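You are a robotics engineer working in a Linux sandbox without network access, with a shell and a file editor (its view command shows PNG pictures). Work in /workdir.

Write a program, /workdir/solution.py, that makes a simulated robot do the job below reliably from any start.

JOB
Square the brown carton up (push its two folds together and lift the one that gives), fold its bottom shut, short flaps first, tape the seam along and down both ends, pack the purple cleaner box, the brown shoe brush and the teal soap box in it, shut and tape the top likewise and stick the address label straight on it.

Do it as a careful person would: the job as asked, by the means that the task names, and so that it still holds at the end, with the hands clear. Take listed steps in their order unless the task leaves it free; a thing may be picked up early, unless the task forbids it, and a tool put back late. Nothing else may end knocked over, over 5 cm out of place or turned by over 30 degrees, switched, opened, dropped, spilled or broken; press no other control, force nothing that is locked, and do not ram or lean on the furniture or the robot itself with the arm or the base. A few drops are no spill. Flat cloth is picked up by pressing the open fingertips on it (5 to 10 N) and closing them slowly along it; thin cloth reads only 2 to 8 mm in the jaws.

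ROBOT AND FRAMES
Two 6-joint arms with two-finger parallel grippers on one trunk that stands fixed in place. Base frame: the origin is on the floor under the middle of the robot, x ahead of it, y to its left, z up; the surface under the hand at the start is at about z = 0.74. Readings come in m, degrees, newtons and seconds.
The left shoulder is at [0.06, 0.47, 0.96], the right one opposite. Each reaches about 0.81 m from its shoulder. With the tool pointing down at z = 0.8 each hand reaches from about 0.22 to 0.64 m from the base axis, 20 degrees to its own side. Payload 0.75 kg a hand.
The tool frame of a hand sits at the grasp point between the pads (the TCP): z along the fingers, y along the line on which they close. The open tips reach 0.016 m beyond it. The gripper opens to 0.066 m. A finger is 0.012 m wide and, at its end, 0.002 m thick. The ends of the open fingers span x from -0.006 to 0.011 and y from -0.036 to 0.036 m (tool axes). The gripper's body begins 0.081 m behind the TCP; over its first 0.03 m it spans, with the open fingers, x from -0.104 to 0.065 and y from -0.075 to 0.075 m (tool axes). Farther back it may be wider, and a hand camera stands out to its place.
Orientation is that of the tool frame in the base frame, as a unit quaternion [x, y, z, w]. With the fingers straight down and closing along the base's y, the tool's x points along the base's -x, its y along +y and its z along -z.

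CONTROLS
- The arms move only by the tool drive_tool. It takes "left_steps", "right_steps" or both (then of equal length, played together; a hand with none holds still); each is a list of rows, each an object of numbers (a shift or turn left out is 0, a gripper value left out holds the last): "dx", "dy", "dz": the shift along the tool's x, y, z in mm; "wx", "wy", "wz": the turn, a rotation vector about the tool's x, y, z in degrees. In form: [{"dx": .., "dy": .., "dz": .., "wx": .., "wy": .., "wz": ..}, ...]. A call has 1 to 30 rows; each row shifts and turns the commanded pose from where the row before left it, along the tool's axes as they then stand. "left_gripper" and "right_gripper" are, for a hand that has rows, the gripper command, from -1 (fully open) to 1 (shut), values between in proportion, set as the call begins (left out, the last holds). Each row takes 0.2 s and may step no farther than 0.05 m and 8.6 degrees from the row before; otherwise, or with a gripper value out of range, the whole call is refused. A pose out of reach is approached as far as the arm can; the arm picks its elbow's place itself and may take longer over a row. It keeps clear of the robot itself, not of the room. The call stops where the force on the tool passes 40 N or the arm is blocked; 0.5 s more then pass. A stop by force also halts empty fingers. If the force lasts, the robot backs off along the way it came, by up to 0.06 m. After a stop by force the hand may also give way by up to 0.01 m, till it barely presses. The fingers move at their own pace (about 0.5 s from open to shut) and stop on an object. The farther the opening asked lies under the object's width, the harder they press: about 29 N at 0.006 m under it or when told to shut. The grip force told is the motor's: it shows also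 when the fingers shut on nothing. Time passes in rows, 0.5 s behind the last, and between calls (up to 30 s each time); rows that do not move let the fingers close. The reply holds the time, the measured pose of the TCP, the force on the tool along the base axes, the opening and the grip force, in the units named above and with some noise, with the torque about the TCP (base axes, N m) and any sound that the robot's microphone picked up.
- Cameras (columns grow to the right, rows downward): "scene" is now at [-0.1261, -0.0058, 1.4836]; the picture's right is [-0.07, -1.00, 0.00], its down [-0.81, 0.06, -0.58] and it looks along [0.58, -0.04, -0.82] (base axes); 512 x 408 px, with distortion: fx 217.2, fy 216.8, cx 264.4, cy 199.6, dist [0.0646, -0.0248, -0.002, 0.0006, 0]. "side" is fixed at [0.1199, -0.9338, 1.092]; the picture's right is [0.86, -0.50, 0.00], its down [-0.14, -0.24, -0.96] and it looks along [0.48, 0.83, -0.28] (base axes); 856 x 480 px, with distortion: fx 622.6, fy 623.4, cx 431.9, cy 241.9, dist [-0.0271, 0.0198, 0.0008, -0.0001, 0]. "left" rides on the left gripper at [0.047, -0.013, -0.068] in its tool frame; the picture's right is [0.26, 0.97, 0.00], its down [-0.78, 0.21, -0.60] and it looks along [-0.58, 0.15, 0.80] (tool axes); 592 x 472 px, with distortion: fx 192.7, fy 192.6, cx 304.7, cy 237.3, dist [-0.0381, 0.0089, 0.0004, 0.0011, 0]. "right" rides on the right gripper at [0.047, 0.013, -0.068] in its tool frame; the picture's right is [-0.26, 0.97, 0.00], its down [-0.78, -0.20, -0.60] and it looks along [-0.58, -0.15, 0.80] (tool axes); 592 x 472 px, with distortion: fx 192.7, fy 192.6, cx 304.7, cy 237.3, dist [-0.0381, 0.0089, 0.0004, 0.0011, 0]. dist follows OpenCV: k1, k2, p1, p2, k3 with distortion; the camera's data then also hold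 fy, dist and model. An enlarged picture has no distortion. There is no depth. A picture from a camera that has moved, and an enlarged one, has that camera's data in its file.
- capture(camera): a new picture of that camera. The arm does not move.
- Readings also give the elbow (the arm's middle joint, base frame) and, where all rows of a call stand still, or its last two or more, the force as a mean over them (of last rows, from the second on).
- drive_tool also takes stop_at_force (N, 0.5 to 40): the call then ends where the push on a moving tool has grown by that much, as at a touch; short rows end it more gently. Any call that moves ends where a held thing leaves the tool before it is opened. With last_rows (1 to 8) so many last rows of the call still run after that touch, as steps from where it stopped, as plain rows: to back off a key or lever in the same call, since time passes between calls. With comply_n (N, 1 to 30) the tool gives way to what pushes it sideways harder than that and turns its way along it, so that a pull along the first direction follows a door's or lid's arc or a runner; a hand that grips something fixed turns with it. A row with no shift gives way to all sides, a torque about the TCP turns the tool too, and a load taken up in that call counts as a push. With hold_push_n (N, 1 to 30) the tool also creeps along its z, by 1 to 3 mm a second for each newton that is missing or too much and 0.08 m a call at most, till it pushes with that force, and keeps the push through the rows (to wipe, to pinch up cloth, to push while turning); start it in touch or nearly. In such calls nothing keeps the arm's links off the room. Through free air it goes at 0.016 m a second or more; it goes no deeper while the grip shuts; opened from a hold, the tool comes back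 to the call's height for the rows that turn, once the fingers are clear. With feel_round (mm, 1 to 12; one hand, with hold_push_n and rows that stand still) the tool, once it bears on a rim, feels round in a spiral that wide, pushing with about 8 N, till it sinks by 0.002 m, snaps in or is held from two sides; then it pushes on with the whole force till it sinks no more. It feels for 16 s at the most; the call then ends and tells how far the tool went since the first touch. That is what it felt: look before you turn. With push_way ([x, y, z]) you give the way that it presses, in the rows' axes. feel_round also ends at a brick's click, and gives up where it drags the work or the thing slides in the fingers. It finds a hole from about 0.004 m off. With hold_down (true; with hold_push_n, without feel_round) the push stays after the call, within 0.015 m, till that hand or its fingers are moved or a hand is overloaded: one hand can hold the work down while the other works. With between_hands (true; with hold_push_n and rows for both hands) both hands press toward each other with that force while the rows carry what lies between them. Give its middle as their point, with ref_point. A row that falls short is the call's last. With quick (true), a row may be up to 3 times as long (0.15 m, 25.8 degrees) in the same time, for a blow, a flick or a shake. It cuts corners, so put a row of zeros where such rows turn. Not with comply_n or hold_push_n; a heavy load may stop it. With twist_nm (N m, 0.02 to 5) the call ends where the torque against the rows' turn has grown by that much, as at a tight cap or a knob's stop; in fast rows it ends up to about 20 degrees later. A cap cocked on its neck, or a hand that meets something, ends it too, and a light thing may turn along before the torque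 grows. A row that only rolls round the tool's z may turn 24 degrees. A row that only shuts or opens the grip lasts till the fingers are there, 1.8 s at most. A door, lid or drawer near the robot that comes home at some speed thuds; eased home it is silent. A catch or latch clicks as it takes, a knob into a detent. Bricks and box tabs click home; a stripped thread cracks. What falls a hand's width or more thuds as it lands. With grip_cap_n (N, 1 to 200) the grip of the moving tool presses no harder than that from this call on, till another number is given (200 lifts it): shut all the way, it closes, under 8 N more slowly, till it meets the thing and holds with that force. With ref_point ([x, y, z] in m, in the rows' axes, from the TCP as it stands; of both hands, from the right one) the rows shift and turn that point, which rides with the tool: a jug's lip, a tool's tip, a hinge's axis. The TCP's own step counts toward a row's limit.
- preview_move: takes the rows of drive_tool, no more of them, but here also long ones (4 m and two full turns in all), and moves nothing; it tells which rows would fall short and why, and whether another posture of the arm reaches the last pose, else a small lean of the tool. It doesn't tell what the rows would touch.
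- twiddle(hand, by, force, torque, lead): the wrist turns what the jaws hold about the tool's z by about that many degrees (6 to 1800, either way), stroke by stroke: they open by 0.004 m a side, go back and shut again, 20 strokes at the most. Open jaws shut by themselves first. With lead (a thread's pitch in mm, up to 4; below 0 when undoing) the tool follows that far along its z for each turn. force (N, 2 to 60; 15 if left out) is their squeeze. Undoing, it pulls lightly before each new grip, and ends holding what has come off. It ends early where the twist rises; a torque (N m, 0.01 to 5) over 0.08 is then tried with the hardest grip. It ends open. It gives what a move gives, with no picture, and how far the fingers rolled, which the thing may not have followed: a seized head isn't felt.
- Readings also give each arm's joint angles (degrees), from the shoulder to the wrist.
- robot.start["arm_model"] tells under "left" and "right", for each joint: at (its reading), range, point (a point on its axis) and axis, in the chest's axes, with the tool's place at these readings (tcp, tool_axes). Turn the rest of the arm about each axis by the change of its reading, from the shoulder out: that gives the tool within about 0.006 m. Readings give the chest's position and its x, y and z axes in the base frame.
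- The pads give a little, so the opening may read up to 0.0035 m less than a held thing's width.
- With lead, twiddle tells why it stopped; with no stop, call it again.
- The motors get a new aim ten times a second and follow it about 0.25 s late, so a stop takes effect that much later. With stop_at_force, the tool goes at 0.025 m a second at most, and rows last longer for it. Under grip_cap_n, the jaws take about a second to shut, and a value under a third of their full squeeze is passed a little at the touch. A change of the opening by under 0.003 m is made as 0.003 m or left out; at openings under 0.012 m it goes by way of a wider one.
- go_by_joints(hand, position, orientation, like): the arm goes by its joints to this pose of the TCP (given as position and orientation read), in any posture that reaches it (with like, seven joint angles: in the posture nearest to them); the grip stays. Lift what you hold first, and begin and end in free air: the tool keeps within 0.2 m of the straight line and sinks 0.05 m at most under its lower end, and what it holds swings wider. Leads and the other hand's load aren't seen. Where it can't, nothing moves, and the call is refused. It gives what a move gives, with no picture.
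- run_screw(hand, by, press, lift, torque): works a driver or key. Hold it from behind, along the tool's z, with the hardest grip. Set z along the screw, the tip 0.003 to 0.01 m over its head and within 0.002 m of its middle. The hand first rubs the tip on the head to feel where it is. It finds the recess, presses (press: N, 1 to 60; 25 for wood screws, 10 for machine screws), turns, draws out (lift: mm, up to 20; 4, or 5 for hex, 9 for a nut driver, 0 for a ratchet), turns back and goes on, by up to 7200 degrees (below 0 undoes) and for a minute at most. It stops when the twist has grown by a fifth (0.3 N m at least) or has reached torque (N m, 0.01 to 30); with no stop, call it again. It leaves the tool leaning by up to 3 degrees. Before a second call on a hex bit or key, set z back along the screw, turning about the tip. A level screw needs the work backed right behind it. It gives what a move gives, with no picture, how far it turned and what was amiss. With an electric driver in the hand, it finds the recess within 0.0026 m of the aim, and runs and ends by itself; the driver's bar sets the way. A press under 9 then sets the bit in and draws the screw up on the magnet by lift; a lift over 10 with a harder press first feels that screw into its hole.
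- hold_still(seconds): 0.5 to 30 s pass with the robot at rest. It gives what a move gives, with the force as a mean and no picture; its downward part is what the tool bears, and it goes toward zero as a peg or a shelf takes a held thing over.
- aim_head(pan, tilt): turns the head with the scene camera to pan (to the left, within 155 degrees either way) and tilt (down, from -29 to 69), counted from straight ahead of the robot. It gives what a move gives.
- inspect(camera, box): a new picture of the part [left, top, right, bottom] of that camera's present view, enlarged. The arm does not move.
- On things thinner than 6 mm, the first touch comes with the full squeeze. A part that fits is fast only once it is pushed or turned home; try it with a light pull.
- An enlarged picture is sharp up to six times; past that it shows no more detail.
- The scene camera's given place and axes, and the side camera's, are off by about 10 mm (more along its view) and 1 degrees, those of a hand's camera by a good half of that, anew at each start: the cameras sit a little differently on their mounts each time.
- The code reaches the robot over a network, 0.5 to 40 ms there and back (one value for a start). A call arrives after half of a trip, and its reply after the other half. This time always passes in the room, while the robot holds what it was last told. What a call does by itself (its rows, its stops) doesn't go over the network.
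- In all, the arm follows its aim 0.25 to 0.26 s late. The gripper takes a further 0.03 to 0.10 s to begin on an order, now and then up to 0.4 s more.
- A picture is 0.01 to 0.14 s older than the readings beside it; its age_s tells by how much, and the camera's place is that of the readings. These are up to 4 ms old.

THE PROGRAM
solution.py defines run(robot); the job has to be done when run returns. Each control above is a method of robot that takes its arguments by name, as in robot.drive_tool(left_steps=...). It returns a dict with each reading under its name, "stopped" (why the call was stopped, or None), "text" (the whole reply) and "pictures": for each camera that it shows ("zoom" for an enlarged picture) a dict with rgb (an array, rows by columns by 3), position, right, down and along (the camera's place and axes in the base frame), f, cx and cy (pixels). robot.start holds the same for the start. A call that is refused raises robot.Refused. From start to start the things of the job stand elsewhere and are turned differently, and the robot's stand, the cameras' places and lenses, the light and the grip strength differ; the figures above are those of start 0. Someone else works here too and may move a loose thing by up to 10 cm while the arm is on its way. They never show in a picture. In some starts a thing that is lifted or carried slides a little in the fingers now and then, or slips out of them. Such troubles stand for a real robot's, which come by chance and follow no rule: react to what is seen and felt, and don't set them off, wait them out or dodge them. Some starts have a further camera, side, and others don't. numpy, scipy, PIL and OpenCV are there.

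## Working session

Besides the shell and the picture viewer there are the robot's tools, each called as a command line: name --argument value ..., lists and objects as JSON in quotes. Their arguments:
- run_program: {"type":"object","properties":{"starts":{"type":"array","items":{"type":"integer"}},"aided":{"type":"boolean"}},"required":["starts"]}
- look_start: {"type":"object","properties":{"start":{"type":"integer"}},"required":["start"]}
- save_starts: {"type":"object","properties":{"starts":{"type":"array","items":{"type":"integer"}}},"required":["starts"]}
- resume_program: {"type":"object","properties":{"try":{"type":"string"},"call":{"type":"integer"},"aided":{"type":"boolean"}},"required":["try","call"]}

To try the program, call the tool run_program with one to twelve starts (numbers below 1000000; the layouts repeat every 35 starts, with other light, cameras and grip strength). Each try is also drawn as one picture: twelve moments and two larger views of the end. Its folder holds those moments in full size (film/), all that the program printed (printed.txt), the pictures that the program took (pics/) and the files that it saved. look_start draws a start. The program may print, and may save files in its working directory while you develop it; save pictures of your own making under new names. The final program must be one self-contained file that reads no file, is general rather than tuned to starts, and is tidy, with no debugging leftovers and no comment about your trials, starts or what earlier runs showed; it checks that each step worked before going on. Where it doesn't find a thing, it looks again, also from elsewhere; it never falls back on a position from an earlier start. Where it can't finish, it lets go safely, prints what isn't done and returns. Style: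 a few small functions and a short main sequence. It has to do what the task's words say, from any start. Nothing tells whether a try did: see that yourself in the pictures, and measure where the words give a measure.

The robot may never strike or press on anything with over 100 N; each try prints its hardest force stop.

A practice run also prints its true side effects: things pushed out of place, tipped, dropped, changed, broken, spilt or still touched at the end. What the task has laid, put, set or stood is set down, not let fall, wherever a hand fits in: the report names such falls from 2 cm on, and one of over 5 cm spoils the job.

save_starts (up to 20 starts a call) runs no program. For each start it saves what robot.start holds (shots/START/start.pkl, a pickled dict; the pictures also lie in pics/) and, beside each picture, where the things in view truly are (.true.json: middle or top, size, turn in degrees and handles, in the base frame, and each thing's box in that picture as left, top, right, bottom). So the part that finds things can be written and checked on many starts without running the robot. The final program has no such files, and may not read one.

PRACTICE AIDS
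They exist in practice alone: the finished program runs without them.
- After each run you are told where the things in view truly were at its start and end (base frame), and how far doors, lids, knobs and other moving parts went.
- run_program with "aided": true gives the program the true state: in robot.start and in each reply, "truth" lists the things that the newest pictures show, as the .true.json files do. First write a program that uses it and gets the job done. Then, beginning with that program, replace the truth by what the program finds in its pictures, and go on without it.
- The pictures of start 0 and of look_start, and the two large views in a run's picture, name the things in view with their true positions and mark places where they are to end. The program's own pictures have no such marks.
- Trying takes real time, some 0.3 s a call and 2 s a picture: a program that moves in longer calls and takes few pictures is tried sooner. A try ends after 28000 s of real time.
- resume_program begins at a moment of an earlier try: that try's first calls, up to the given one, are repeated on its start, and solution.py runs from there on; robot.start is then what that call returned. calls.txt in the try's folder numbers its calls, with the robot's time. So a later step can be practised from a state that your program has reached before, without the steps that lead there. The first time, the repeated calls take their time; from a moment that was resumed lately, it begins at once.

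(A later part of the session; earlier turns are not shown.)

```bash
cd /workdir && cat src/k_tape.py
```

```text
# ------------------------------------------------------------------ taping

SEAM = [(along, 0) for along in np.linspace(-.096, .096, 17)]
NEAR_END, FAR_END = ([(along, -.012), (along, -.031), (along, -.051)] for along in (-.114, .114))
BESIDE = (-.055, -.045, -.038, .038, .045, .055)
AT_END = .126                               # from the carton's middle to the roller's, when that touches an end
PIECES = (-.016, -.032, -.05)               # the heights at which the pieces of tape on an end are pressed on
BETWEEN = (-.009, -.023, -.057, -.002)      # where else to press if one of them was missed


def on_handle(gun, angle=0, reach=ROLLER[0] - GUN_GRIP[0]):
    """The right hand on the gun's handle, with the handle raised by this angle about the nose."""
    grip = GUN_GRIP + vec(ROLLER[0] - GUN_GRIP[0] - reach * cos(angle), 0, GUN_HEIGHT + reach * sin(angle))
    return {RIGHT: rolled_within(RIGHT, (gun.place(grip), rot_z(gun.yaw) @ rot_x(180)), -167, 167)}


def rolling(box, held, along, height, lean, across=0.0):
    """The right hand's pose with the roller at this place over the top, and the handle leant toward the robot."""
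    u, w = heading(box.yaw)
    nose = tilted(u, lean)
    R = np.column_stack([nose, np.cross(-w, nose), -w]) @ held[1].T
    return box.at(along, across, box.top + height) - R @ held[0], R


def on_far_end(height, depth):
    """Where to aim the roller to press at this height: the deeper, the more it sinks and drifts to the right."""
    press = max(depth, 0)
    return AT_END - depth, height + .29 * press, round(-4 - 160 * press), .1 * press


def on_near_end(height, depth):
    """As on the far end; but the robot's platform keeps the hand from going low."""
    press = max(depth, 0)
    return depth - AT_END, max(height + press, -.028), 70, .003 + .3 * press


def see_gun(job):
    if not job.rig.holds():
        raise Failed("the tape gun has slipped out")
    return held_gun(job.eyes.from_hand(RIGHT), job.rig.pose(RIGHT))


def take_gun(job):
    rig = job.rig
    gun = job.gun = job.approach(job.gun, lambda g: raised(on_handle(g), .15), jaws={RIGHT: .055})
    rig.swing(raised(on_handle(gun), .12))
    rig.move(raised(on_handle(gun), .04), settle=True)
    rig.move(on_handle(gun), step=.015, settle=True)
    rig.take([RIGHT], .016, .03)
    job.put_back = lambda: lay_gun_down(job)
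    rig.move(*(on_handle(gun, angle) for angle in (15, 30, 45)), raised(on_handle(gun, 40), .1), step=.025)


def lay_gun_down(job):
    """Sets the gun's nose where it lay, and lowers the handle about it."""
    rig, place, roller = job.rig, job.gun_place, see_gun(job)[0]
    rise = job.carton.top + .13 - place_of(RIGHT, rig.joints(RIGHT), roller)[2]
    if rise > 0:
        rig.move({RIGHT: drawn_in(RIGHT, shifted(rig.pose(RIGHT), UP * rise))}, step=.025)
    rig.swing(raised(on_handle(place, 40), .07), roller)
    ahead, _, below = see_gun(job)[0]
    angle, reach = math.degrees(math.atan2(below, ahead)), math.hypot(ahead, below)
    rig.move(raised(on_handle(place, angle, reach), .03), settle=True)
    with suppress(Stopped):
        rig.move(*(raised(on_handle(place, angle * part, reach), .003) for part in (1, .5, 0)), step=.01)
    job.put_back, job.gun = None, place
    rig.grip({RIGHT: .055})
    rig.move(raised(on_handle(place, 0, reach), .16), step=.03)


class Strip:
    """Leads the roller over a shut carton, from its far end toward the robot."""

    def __init__(self, job):
        self.job, self.rig, self.held = job, job.rig, see_gun(job)

    def pose(self, along, height, lean, across=0.0):
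        """The handle leans more than asked where the reach calls for it, as far as the roll clears the carton."""
        for angle in range(lean, max(lean, 8 if height < -.02 else 20) + 1):
            pose = rolling(self.job.carton, self.held, along, height + self.job.roller_error, angle, across)
            if np.linalg.norm(to_wrist(RIGHT, pose)) < .572:
                break
        return {RIGHT: leaning(RIGHT, pose, .599)}

    def roll(self, *places, step=.007, settle=False):
        try:
            self.rig.move(*(self.pose(*place) for place in places), step=step, settle=settle)
        except Stopped:                     # a stop also ends the left hand's push
            self.rig.move(holding_down(self.job.carton), step=.01)

    def line_up(self):
        pose = self.rig.pose(RIGHT)
        self.held = lined_up(self.job.eyes.look(pose[0] + pose[1] @ self.held[0] * .3, .22), pose, self.held)

    def hover(self, *place):
        """Brings the roller to a place in free air, and makes up for how the gun has shifted in the jaws."""
        self.rig.swing(self.pose(*place), self.held[0])
        self.held = see_gun(self.job)
        self.line_up()
        self.roll(place, step=.03, settle=True)

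    def tack(self):
        """Shuts the right flap with the roller, and fixes both with a short piece; feels the top's height by it."""
        self.hover(.06, .13, 0, -.02)
        self.hover(.06, .075, 0, -.013)
        self.roll((.06, .04, 0, -.013), (.06, .015, 0), (.06, -.012, 0, .002), (-.035, -.012, 0, .003), step=.008)
        roller = place_of(RIGHT, self.rig.joints(RIGHT), see_gun(self.job)[0])
        self.job.roller_error = np.clip(roller[2] - self.job.carton.top - .01, -.02, .008)
        self.roll((-.03, .15, 0), step=.025)

    def press(self, place, height, depths):
        """Presses the roller on an end, harder and harder till a piece is heard to stick; returns how many did."""
        self.roll(place(height, -.016), step=.012)
        self.rig.heard.clear()
        for depth in depths:
            if "rip" not in self.rig.heard:
                self.roll(place(height, depth))
        self.roll(place(height, 0), place(height, -.016), step=.012)
        return self.rig.heard.count("rip")

    def down_end(self, place, heights, depths):
        """Returns whether all the pieces of an end were heard to stick."""
        stuck = itertools.accumulate(self.press(place, height, depths) for height in heights + BETWEEN)
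        return any(count >= len(PIECES) for count in stuck)

    def far_end(self):
        self.hover(.15, .06, 0)
        self.roll((.147, PIECES[-1], -4), step=.035, settle=True)
        heard = self.down_end(on_far_end, PIECES[::-1], (0, .028, .038, .047, .055, .062))
        self.roll((.14, .035, 0), step=.025)
        self.job.find_carton()
        return heard

    def seam(self, again):
        """The arm gives way sideways as it presses; that is measured and made up for as the roller goes."""
        give, w, first = .006, heading(self.job.carton.yaw)[1], .093 + .005 * (again % 2)
        self.hover(first, .035, 0)
        for along in np.linspace(first, -.097, 5):
            self.roll((along, -.011 - .002 * again, 0, np.interp(along, (.05, .09), (.006, .002)) - give), step=.008)
            self.line_up()
            (p, R), (goal, aimed) = self.rig.pose(RIGHT), self.rig.goal(RIGHT)
            give = np.clip((p - goal + (R - aimed) @ self.held[0]) @ w, 0, .012)
        self.roll((-.097, .03, 0), step=.012)

    def near_end(self):
        self.hover(-.11, .04, 68)
        self.roll((-.142, .02, 68), step=.012)
        self.down_end(on_near_end, PIECES, (0, .01, .015, .02, .025, .03))
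        self.roll((-.14, -.006, 70), step=.012)

    def tear_off(self):
        """Draws the tape over the blade, and takes the gun out of the head camera's way."""
        self.rig.move(raised({RIGHT: self.rig.goal(RIGHT)}, .14), step=.025)
        self.held = see_gun(self.job)
        self.rig.swing(self.pose(0, .15, 0, -.16), self.held[0])
        self.held = see_gun(self.job)


def taped(view, box, places):
    """For each place on the seam's line, as (along, height): whether it is redder than the card beside it."""
    redness = np.where(np.isin(view.kind, (CARD, TAPE, WOOD)), view.hue[..., 0], np.nan)

    def shown(along, height, acrosses, otherwise):
        points = np.array([box.at(along, across, box.top + height) for across in acrosses])
        return np.nanmedian(np.append(view.sample(redness, points), otherwise))

    return np.array([shown(*place, (.001, .005, .009, .013), 0) > shown(*place, BESIDE, HUES[CARD][0]) + .05
                     for place in places])


def head_sees(job, places):
    return taped(job.eyes.look(job.carton.at(z=job.carton.top), .2), job.carton, places)


def behind(box):
    """The right hand beyond the far end, with its camera looking back between the open fingers."""
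    u = heading(box.yaw)[0]
    pose = leaning(RIGHT, (box.at(.175, -.005, box.top + .005), frame(tilted(u, 12), u)))
    return {RIGHT: rolled_within(RIGHT, pose, -167, 167)}


def far_end_is_taped(job):
    rig, box = job.rig, job.find_carton()
    rig.swing(raised(behind(box), .1), jaws={RIGHT: OPEN})
    rig.move(behind(box), settle=True)
    view = job.eyes.from_hand(RIGHT)
    rig.move(raised(behind(box), .12))
    return taped(view, fitted(view, box), FAR_END).all()


def tack_down(job, strip):
    for _ in range(4):
        if head_sees(job, SEAM[:13]).sum() > 3:
            return job.find_carton(replace(job.carton, right=90))
        strip.tack()
    raise Failed("the tape does not take")


def lay_tape(job):
    """Goes over what is bare till it is taped."""
    strip = Strip(job)
    tack_down(job, strip)
    for _ in range(4):
        again, job.passes = job.passes % 4, job.passes + 1
        if "far end" in job.bare and (strip.far_end() or job.passes > 1):
            job.bare.remove("far end")
        if "seam" in job.bare:
            strip.seam(again)
        if "near end" in job.bare:
            strip.near_end()
        strip.tear_off()
        job.find_carton()
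        job.bare -= {name for name, places in (("seam", SEAM), ("near end", NEAR_END)) if head_sees(job, places).all()}
        if not job.bare:
            return


def seal(job, shut):
    """Shuts the long flaps, and tapes the seam and both ends while the left hand holds the carton."""
    rig = job.rig
    if job.bare:
        shut(job)
        take_gun(job)
        job.find_carton()
        lay_tape(job)
        lay_gun_down(job)
        lifted = raised({LEFT: rig.pose(LEFT)}, .02)
        rig.move(lifted, raised(backed(lifted, .07), .02), step=.02)
    if not far_end_is_taped(job):
        job.bare.add("far end")
    if job.bare:
        raise Failed("no tape on the " + " and the ".join(sorted(job.bare)))
    job.bare, job.passes = set(STRIP), 0
```

```bash
cd /workdir && cat src/b_robot.py && cat src/m_main.py
```

```text
# ------------------------------------------------------------------ the arms

SHOULDER = {LEFT: vec(.06, .47, .96), RIGHT: vec(.06, -.47, .96)}
UPPER_ARM, FOREARM, HAND, KINK = .3059, .3, .2, 11.2
LIMITS = np.array([(-175, 175), (-104, 70), (2, 178), (-175, 175), (-105, 126), (-175, 175)])
PLAY = vec(.22, .75, .42, .31, .36, .3)     # friction keeps each joint this far behind its aim
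STIFFNESS = vec(250, 265, 227, 25, 37, 25)  # N m per radian
FINGERTIP, OPEN = vec(.003, 0, .016), .066
DOWN = np.diag([-1.0, 1.0, -1.0])
REST = {LEFT: (vec(.28, .50, 1.05), DOWN), RIGHT: (vec(.28, -.55, 1.05), DOWN)}
READY = {LEFT: (vec(.28, .28, 1.04), DOWN), RIGHT: (vec(.28, -.36, 1.04), DOWN)}


def forward(hand, q):
    s = -SIDE[hand]
    upper, fore = rot_z(s * q[0]) @ rot_y(q[1] + KINK), rot_z(s * q[0]) @ rot_y(q[1] + q[2])
    R = fore @ rot_z(s * q[3]) @ rot_y(q[4]) @ rot_z(s * q[5])
    return SHOULDER[hand] + upper[:, 2] * UPPER_ARM + fore[:, 2] * FOREARM + R[:, 2] * HAND, R


def place_of(hand, q, point):
    p, R = forward(hand, q)
    return p + R @ point


def to_wrist(hand, pose):
    return pose[0] - pose[1][:, 2] * HAND - SHOULDER[hand]


def inverse(hand, pose, near=None, flipped=False):
    """The joint angles for a pose, or None out of reach. Near, if given, decides on the wrist's posture."""
    d, s = to_wrist(hand, pose), -SIDE[hand]
    span = np.linalg.norm(d)
    if not .1 < span < UPPER_ARM + FOREARM - .002:
        return None
    pan, dip = np.degrees([math.atan2(d[1], d[0]), math.acos(d[2] / span)])
    upper = dip - math.degrees(math.acos((UPPER_ARM ** 2 + span ** 2 - FOREARM ** 2) / (2 * UPPER_ARM * span)))
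    fore = dip + math.degrees(math.acos((FOREARM ** 2 + span ** 2 - UPPER_ARM ** 2) / (2 * FOREARM * span)))
    M = (rot_z(pan) @ rot_y(fore)).T @ pose[1]
    wrist = np.degrees([s * math.atan2(M[1, 2], M[0, 2]), math.acos(np.clip(M[2, 2], -1, 1)),
                        s * math.atan2(M[2, 1], -M[2, 0])])
    q = vec(s * pan, upper - KINK, fore - upper + KINK, *wrist)
    postures = q, wrap(q * vec(1, 1, 1, 1, -1, 1) + vec(0, 0, 0, 180, 0, 180))
    if near is None:
        return postures[flipped]
    return min((near + wrap(k - near) for k in postures), key=lambda k: np.abs(k - near).sum())


def room(q):
    """How far the joints are from their ends."""
    return -99.0 if q is None else float(np.minimum(q - LIMITS[:, 0], LIMITS[:, 1] - q).min())


def off_platform(pose):
    """How much nearer the hand could come to the robot's own platform."""
    x, _, z = pose[0] - pose[1][:, 2] * .12
    return math.hypot(max(x - .17, 0), max(z - .83, 0)) - .09


def reachable(hand, pose):
    """Whether the arm gets there with room to spare."""
    q = inverse(hand, pose)
    return off_platform(pose) > 0 and room(q) > 5 and q[4] > 15 and np.linalg.norm(to_wrist(hand, pose)) < .594


def spare_reach(hand, pose):
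    """Roughly how much farther the arm could go before it is stretched or a joint is at its end."""
    return min(.6 - np.linalg.norm(to_wrist(hand, pose)), room(inverse(hand, pose)) / 400)


def by_tip(point, R):
    return point - R @ FINGERTIP, R


def leaning(hand, pose, span=.588):
    """The pose, with the wrist leant toward the shoulder about the fingertips as far as the reach calls for."""
    tip = pose[0] + pose[1] @ FINGERTIP
    for _ in range(50):
        d = to_wrist(hand, pose)
        if np.linalg.norm(d) < span:
            break
        pose = by_tip(tip, turn(unit(np.cross(pose[1][:, 2], d))) @ pose[1])
    return pose


def drawn_in(hand, pose, span=.57):
    """The pose, shifted on its level toward the shoulder till the arm is no longer stretched."""
    d = to_wrist(hand, pose)
    return shifted(pose, vec(*d[:2], 0) * min(0, math.sqrt(max(span ** 2 - d[2] ** 2, 0)) / math.hypot(*d[:2]) - 1))


def rolled_within(hand, pose, least, most):
    """The pose, turned about the fingers no more than it takes to keep the last joint between these angles."""
    q, middle = inverse(hand, pose), (least + most) / 2
    return pose if q is None else forward(hand, np.r_[q[:5], np.clip(middle + wrap(q[5] - middle), least, most)])


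def raised(waypoint, by):
    """A waypoint that much higher, or shifted by that vector; the hands lean if they have to."""
    return {hand: leaning(hand, shifted(pose, by if np.ndim(by) else UP * by)) for hand, pose in waypoint.items()}


def at_least(waypoint, z):
    """A waypoint with the hands that are lower raised to this height."""
    return {hand: leaning(hand, shifted(pose, UP * max(0, z - pose[0][2]))) for hand, pose in waypoint.items()}


def backed(waypoint, by):
    """A waypoint drawn back along the fingers."""
    return {hand: leaning(hand, shifted(pose, -pose[1][:, 2] * by)) for hand, pose in waypoint.items()}


def pushing(waypoint, force, point=FINGERTIP):
    """The waypoint at which the soft joints make the hands push with this force at this point of the tool."""
    def beyond(hand, pose):
        q = inverse(hand, pose)
        if q is None:
            return pose
        levers = np.degrees([place_of(hand, q + nudge, point) - place_of(hand, q, point) for nudge in np.eye(6)])
        return forward(hand, q + np.degrees(levers @ force / STIFFNESS))

    return {hand: beyond(hand, pose) for hand, pose in waypoint.items()}


def rows_between(a, b, step, angle):
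    distance, rotation = np.linalg.norm(b[0] - a[0]), np.linalg.norm(turn_of(a[1].T @ b[1]))
    return max(1, math.ceil(max(distance / step, rotation / angle) - 1e-6))


class Arm:
    """Where one arm is meant to be, and what is known of its errors."""

    def __init__(self, hand, reply):
        self.hand = hand
        self.offset = np.zeros(6)           # true joint angles minus those read
        self.start_from(reply)

    def reading(self, reply):
        return np.delete(reply[f"{self.hand}_joint angles"], 2)

    def start_from(self, reply):
        self.joints = self.reading(reply) + self.offset
        self.way, self.bias = np.zeros(6), np.zeros(6)
        self.command = self.aim(self.joints)

    def aim(self, q):
        """The command that brings the arm to these joint angles in spite of its weight and friction."""
        upper, fore = sin(q[1] + KINK), sin(q[1] + q[2])
        hand = fore * cos(q[4]) + cos(q[1] + q[2]) * cos(q[3]) * sin(q[4])
        sag = vec(0, 1.17 * upper + .68 * fore + .16 * hand, .32 * fore + .13 * hand, 0, 0, 0)
        play = PLAY + vec(0, .39 * abs(sag[1]), 0, 0, 0, 0)
        return forward(self.hand, q - self.offset + self.bias + play * self.way - sag)

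    def aims(self, path):
        """The commands for a path of joint angles; the first one only takes up the play."""
        commands = []
        for q in path:
            self.way = np.where(np.abs(q - self.joints) > .02, np.sign(q - self.joints), self.way)
            commands += [self.aim(q)] if commands else [self.aim(self.joints), self.aim(q)]
            self.joints = q
        return commands

    def correct(self, error):
        """Pushes on the joints that fell short, and turns gently back those that went too far."""
        back = (error * self.way <= 0) & (np.abs(error) > .15)
        self.bias = np.clip(self.bias + np.where(back, .3, 1) * error, -3, 3)
        self.way = np.where(back, .5 * np.sign(error), self.way)

    def row(self, pose):
        p, R = self.command
        self.command = pose
        step = np.r_[R.T @ (pose[0] - p) * 1000, turn_of(R.T @ pose[1])]
        return dict(zip(("dx", "dy", "dz", "wx", "wy", "wz"), step.tolist()))


class Rig:
    """Moves the hands to true poses. A waypoint is a dict with a pose for one hand or for each."""

    def __init__(self, robot):
        self.robot, self.reply, self.heard = robot, robot.start, []
        self.arms = {hand: Arm(hand, robot.start) for hand in SIDE}
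        self.taken = {}                     # the least width of what each hand took last

    def joints(self, hand):
        return self.arms[hand].reading(self.reply) + self.arms[hand].offset

    def pose(self, hand):
        return forward(hand, self.joints(hand))

    def goal(self, hand):
        return forward(hand, self.arms[hand].joints)

    def poses(self):
        return {hand: self.pose(hand) for hand in SIDE}

    def lag(self, hand):
        """How far something keeps the hand from its goal."""
        return np.linalg.norm(self.pose(hand)[0] - self.goal(hand)[0])

    def width(self, hand):
        return self.reply[f"{hand}_gripper_width"]

    def holds(self):
        return any(self.width(hand) > least for hand, least in self.taken.items())

    def wait(self, seconds):
        self.reply = self.robot.hold_still(seconds=seconds)

    def grip(self, widths):
        """Sets the opening of the jaws; 0 shuts them."""
        self.play({hand: [self.arms[hand].command] * 3 for hand in widths}, widths)

    def take(self, hands, least, most):
        """Shuts the jaws and checks that they hold something of about the right width."""
        self.grip(dict.fromkeys(hands, 0))
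        self.taken = dict.fromkeys(hands, least)
        if not all(least < self.width(hand) < most for hand in hands):
            raise Failed("the jaws did not close on the thing")

    def move(self, *waypoints, step=.04, jaws=None, settle=False):
        """Moves along straight lines, by this step at most in each row."""
        paths = {hand: [self.arms[hand].joints] for waypoint in waypoints for hand in waypoint}
        for waypoint in waypoints:
            starts = {hand: forward(hand, path[-1]) for hand, path in paths.items()}
            rows = max(rows_between(starts[hand], pose, step, 7.5) for hand, pose in waypoint.items())
            for row, (hand, path) in itertools.product(range(rows), paths.items()):
                q = inverse(hand, blend(starts[hand], waypoint.get(hand, starts[hand]), (row + 1) / rows), path[-1])
                if room(q) < 1:
                    raise Failed(f"the {hand} arm does not reach")
                path.append(q)
        self.follow(paths, jaws, settle)

    def swing(self, waypoint, point=np.zeros(3), jaws=None, settle=False, flipped=False):
        """Turns the wrist joints evenly to a pose, while a point in the tool's frame goes straight there."""
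        ends = {hand: inverse(hand, pose, flipped=flipped) for hand, pose in waypoint.items()}
        for hand, q in ends.items():
            if room(q) < 1:
                raise Failed(f"the {hand} arm does not reach")
            self.arms[hand].bias *= .5
        rows = max(max(math.ceil(np.abs(q - self.arms[hand].joints).max() / 7),
                       rows_between(self.goal(hand), waypoint[hand], .04, 7.5)) for hand, q in ends.items())
        self.follow({hand: straightened(hand, np.linspace(self.arms[hand].joints, q, rows + 1), point)
                     for hand, q in ends.items()}, jaws, settle)

    def touch(self, waypoint):
        """Lowers the hands in small steps till they are held up; returns how far above these poses that is."""
        def heights():
            return {hand: self.pose(hand)[0][2] - pose[0][2] for hand, pose in waypoint.items()}

        self.move(raised(waypoint, .008), step=.015)
        free = waypoint
        for height in np.arange(.004, -.021, -.004):
            before = heights()
            self.move(raised(free, height))
            now = heights()
            free = {hand: free[hand] for hand in free if now[hand] < max(before[hand] - .0015, height + .002)}
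            if not free:
                return now
        raise Failed("the fingertips feel nothing")

    def follow(self, paths, jaws, settle):
        self.play({hand: self.arms[hand].aims(path[1:]) for hand, path in paths.items()}, jaws)
        for hand in paths:                  # the arm may have flipped its wrist on the way
            q = inverse(hand, self.goal(hand), self.joints(hand))
            self.arms[hand].joints = self.arms[hand].joints if q is None else q
        for _ in range(2 if settle else 0):
            off = [hand for hand in paths if self.lag(hand) > .002]
            for arm in map(self.arms.get, off):
                arm.correct(arm.joints - self.joints(arm.hand))
            if off:
                self.play({hand: [self.arms[hand].aim(self.arms[hand].joints)] for hand in off})

    def play(self, commands, jaws=None):
        """Sends commanded poses as rows, in as many calls as they need."""
        jaws = jaws or {}
        count = max(map(len, commands.values()))
        commands = {hand: [self.arms[hand].command] * count for hand in jaws} | commands
        rows, last = [], {hand: self.arms[hand].command for hand in commands}
        for poses in zip(*commands.values()):
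            poses = dict(zip(commands, poses))
            parts = max(rows_between(last[hand], pose, .049, 8.5) for hand, pose in poses.items())
            rows += [{h: blend(last[h], pose, (i + 1) / parts) for h, pose in poses.items()} for i in range(parts)]
            last = poses
        grippers = {f"{hand}_gripper": 1 - 2 * min(width / OPEN, 1) for hand, width in jaws.items()}
        for first in range(0, len(rows), 30):
            steps = {f"{h}_steps": [self.arms[h].row(row[h]) for row in rows[first:first + 30]] for h in commands}
            self.reply = self.robot.drive_tool(**steps, **grippers)
            self.heard += re.findall(r"\b(rip|snap)\b", self.reply["text"])
            trouble = self.reply["stopped"] or "out of reach" in self.reply["text"] and "a pose is out of reach"
            if trouble:
                for hand in SIDE if self.reply["stopped"] else commands:
                    self.arms[hand].start_from(self.reply)
                raise (Failed if "left the tool" in trouble else Stopped)(trouble)

    def jump(self, hand, pose, flipped=False):
        """Goes by the joints through free air; this also clears any drift of the commanded pose."""
        arm = self.arms[hand]
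        q = inverse(hand, pose, flipped=flipped)
        p, R = forward(hand, q - arm.offset)
        self.reply = self.robot.go_by_joints(hand=hand, position=p.tolist(), like=np.insert(q, 2, 0).tolist(),
                                             orientation=Rotation.from_matrix(R).as_quat().tolist())
        arm.start_from(self.reply)
        if self.reply["stopped"]:
            raise Failed(self.reply["stopped"])
        arm.joints, arm.command = q, (p, R)


def straightened(hand, path, point):
    """A path of joint angles on which a point in the tool's frame goes straight, unless that stretches the arm."""
    line = np.linspace(place_of(hand, path[0], point), place_of(hand, path[-1], point), len(path))
    least_bend = min(KINK + 35, path[0][2], path[-1][2])
    for q, target in zip(path[1:-1], line[1:-1]):
        for joints in (3, 3, 3, 2):
            here = place_of(hand, q, point)
            J = np.column_stack([place_of(hand, q + nudge, point) - here for nudge in np.eye(6)[:joints]])
            q[:joints] += np.linalg.solve(J.T @ J + 2e-7 * np.eye(joints), J.T @ (target - here))
            q[2] = max(q[2], least_bend)
    return path


# ------------------------------------------------------------------ the job

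TRIES = 4


def tried(job, move):
    """Whether a move on the way out of trouble succeeded."""
    try:
        move()
    except (Failed, job.robot.Refused) as trouble:
        print(f"While letting go: {trouble}")
        return False
    return True


def let_go(job):
    """Sets down what the hands hold, and takes them out of the way."""
    rig = job.rig
    for _ in range(TRIES):
        if not job.put_back or not rig.holds() or tried(job, job.put_back):
            break
    job.put_back = None
    for move in (lambda: rig.grip({h: min(rig.width(h) + .03, OPEN) * (rig.width(h) > .002) for h in SIDE}),
                 lambda: rig.move(backed(rig.poses(), .04), step=.02),
                 lambda: rig.move(at_least(rig.poses(), 1.03)),
                 lambda: rig.jump(LEFT, READY[LEFT]), lambda: rig.jump(RIGHT, READY[RIGHT])):
        tried(job, move)


def attempt(job, step, *arguments):
    """Does a step, with a few more tries if it fails."""
    for _ in range(TRIES):
        try:
            return step(job, *arguments)
        except (Failed, job.robot.Refused) as trouble:
            print(f"{step.__name__}: {trouble}")
            let_go(job)
    raise GaveUp


def seal_bottom(job):
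    seal(job, shut_long_flaps)


def seal_top(job):
    seal(job, shut_top)


STEPS = [("look the table over", survey), ("clear the work place", clear_table),
         ("square the carton up", square_up), ("stand it on its top flaps", stand_up),
         ("fold the short bottom flaps", crease_bottom), ("turn it to the gun", turn_to_work),
         ("shut and tape the bottom", seal_bottom), ("turn it over", turn_over), ("open the top", open_top),
         *((f"pack the {name}", pack, name) for name in PACKING),
         ("fold the short top flaps", crease_top), ("shut and tape the top", seal_top),
         ("take the label", take_label), ("stick it on", lay_label), ("press it down", press_label)]


def run(robot):
    job = Job(robot)
    for number, (_, step, *arguments) in enumerate(STEPS):
        try:
            attempt(job, step, *arguments)
        except GaveUp:
            print("Not done: " + "; ".join(name for name, *_ in STEPS[number:]))
            return
    let_go(job)
```

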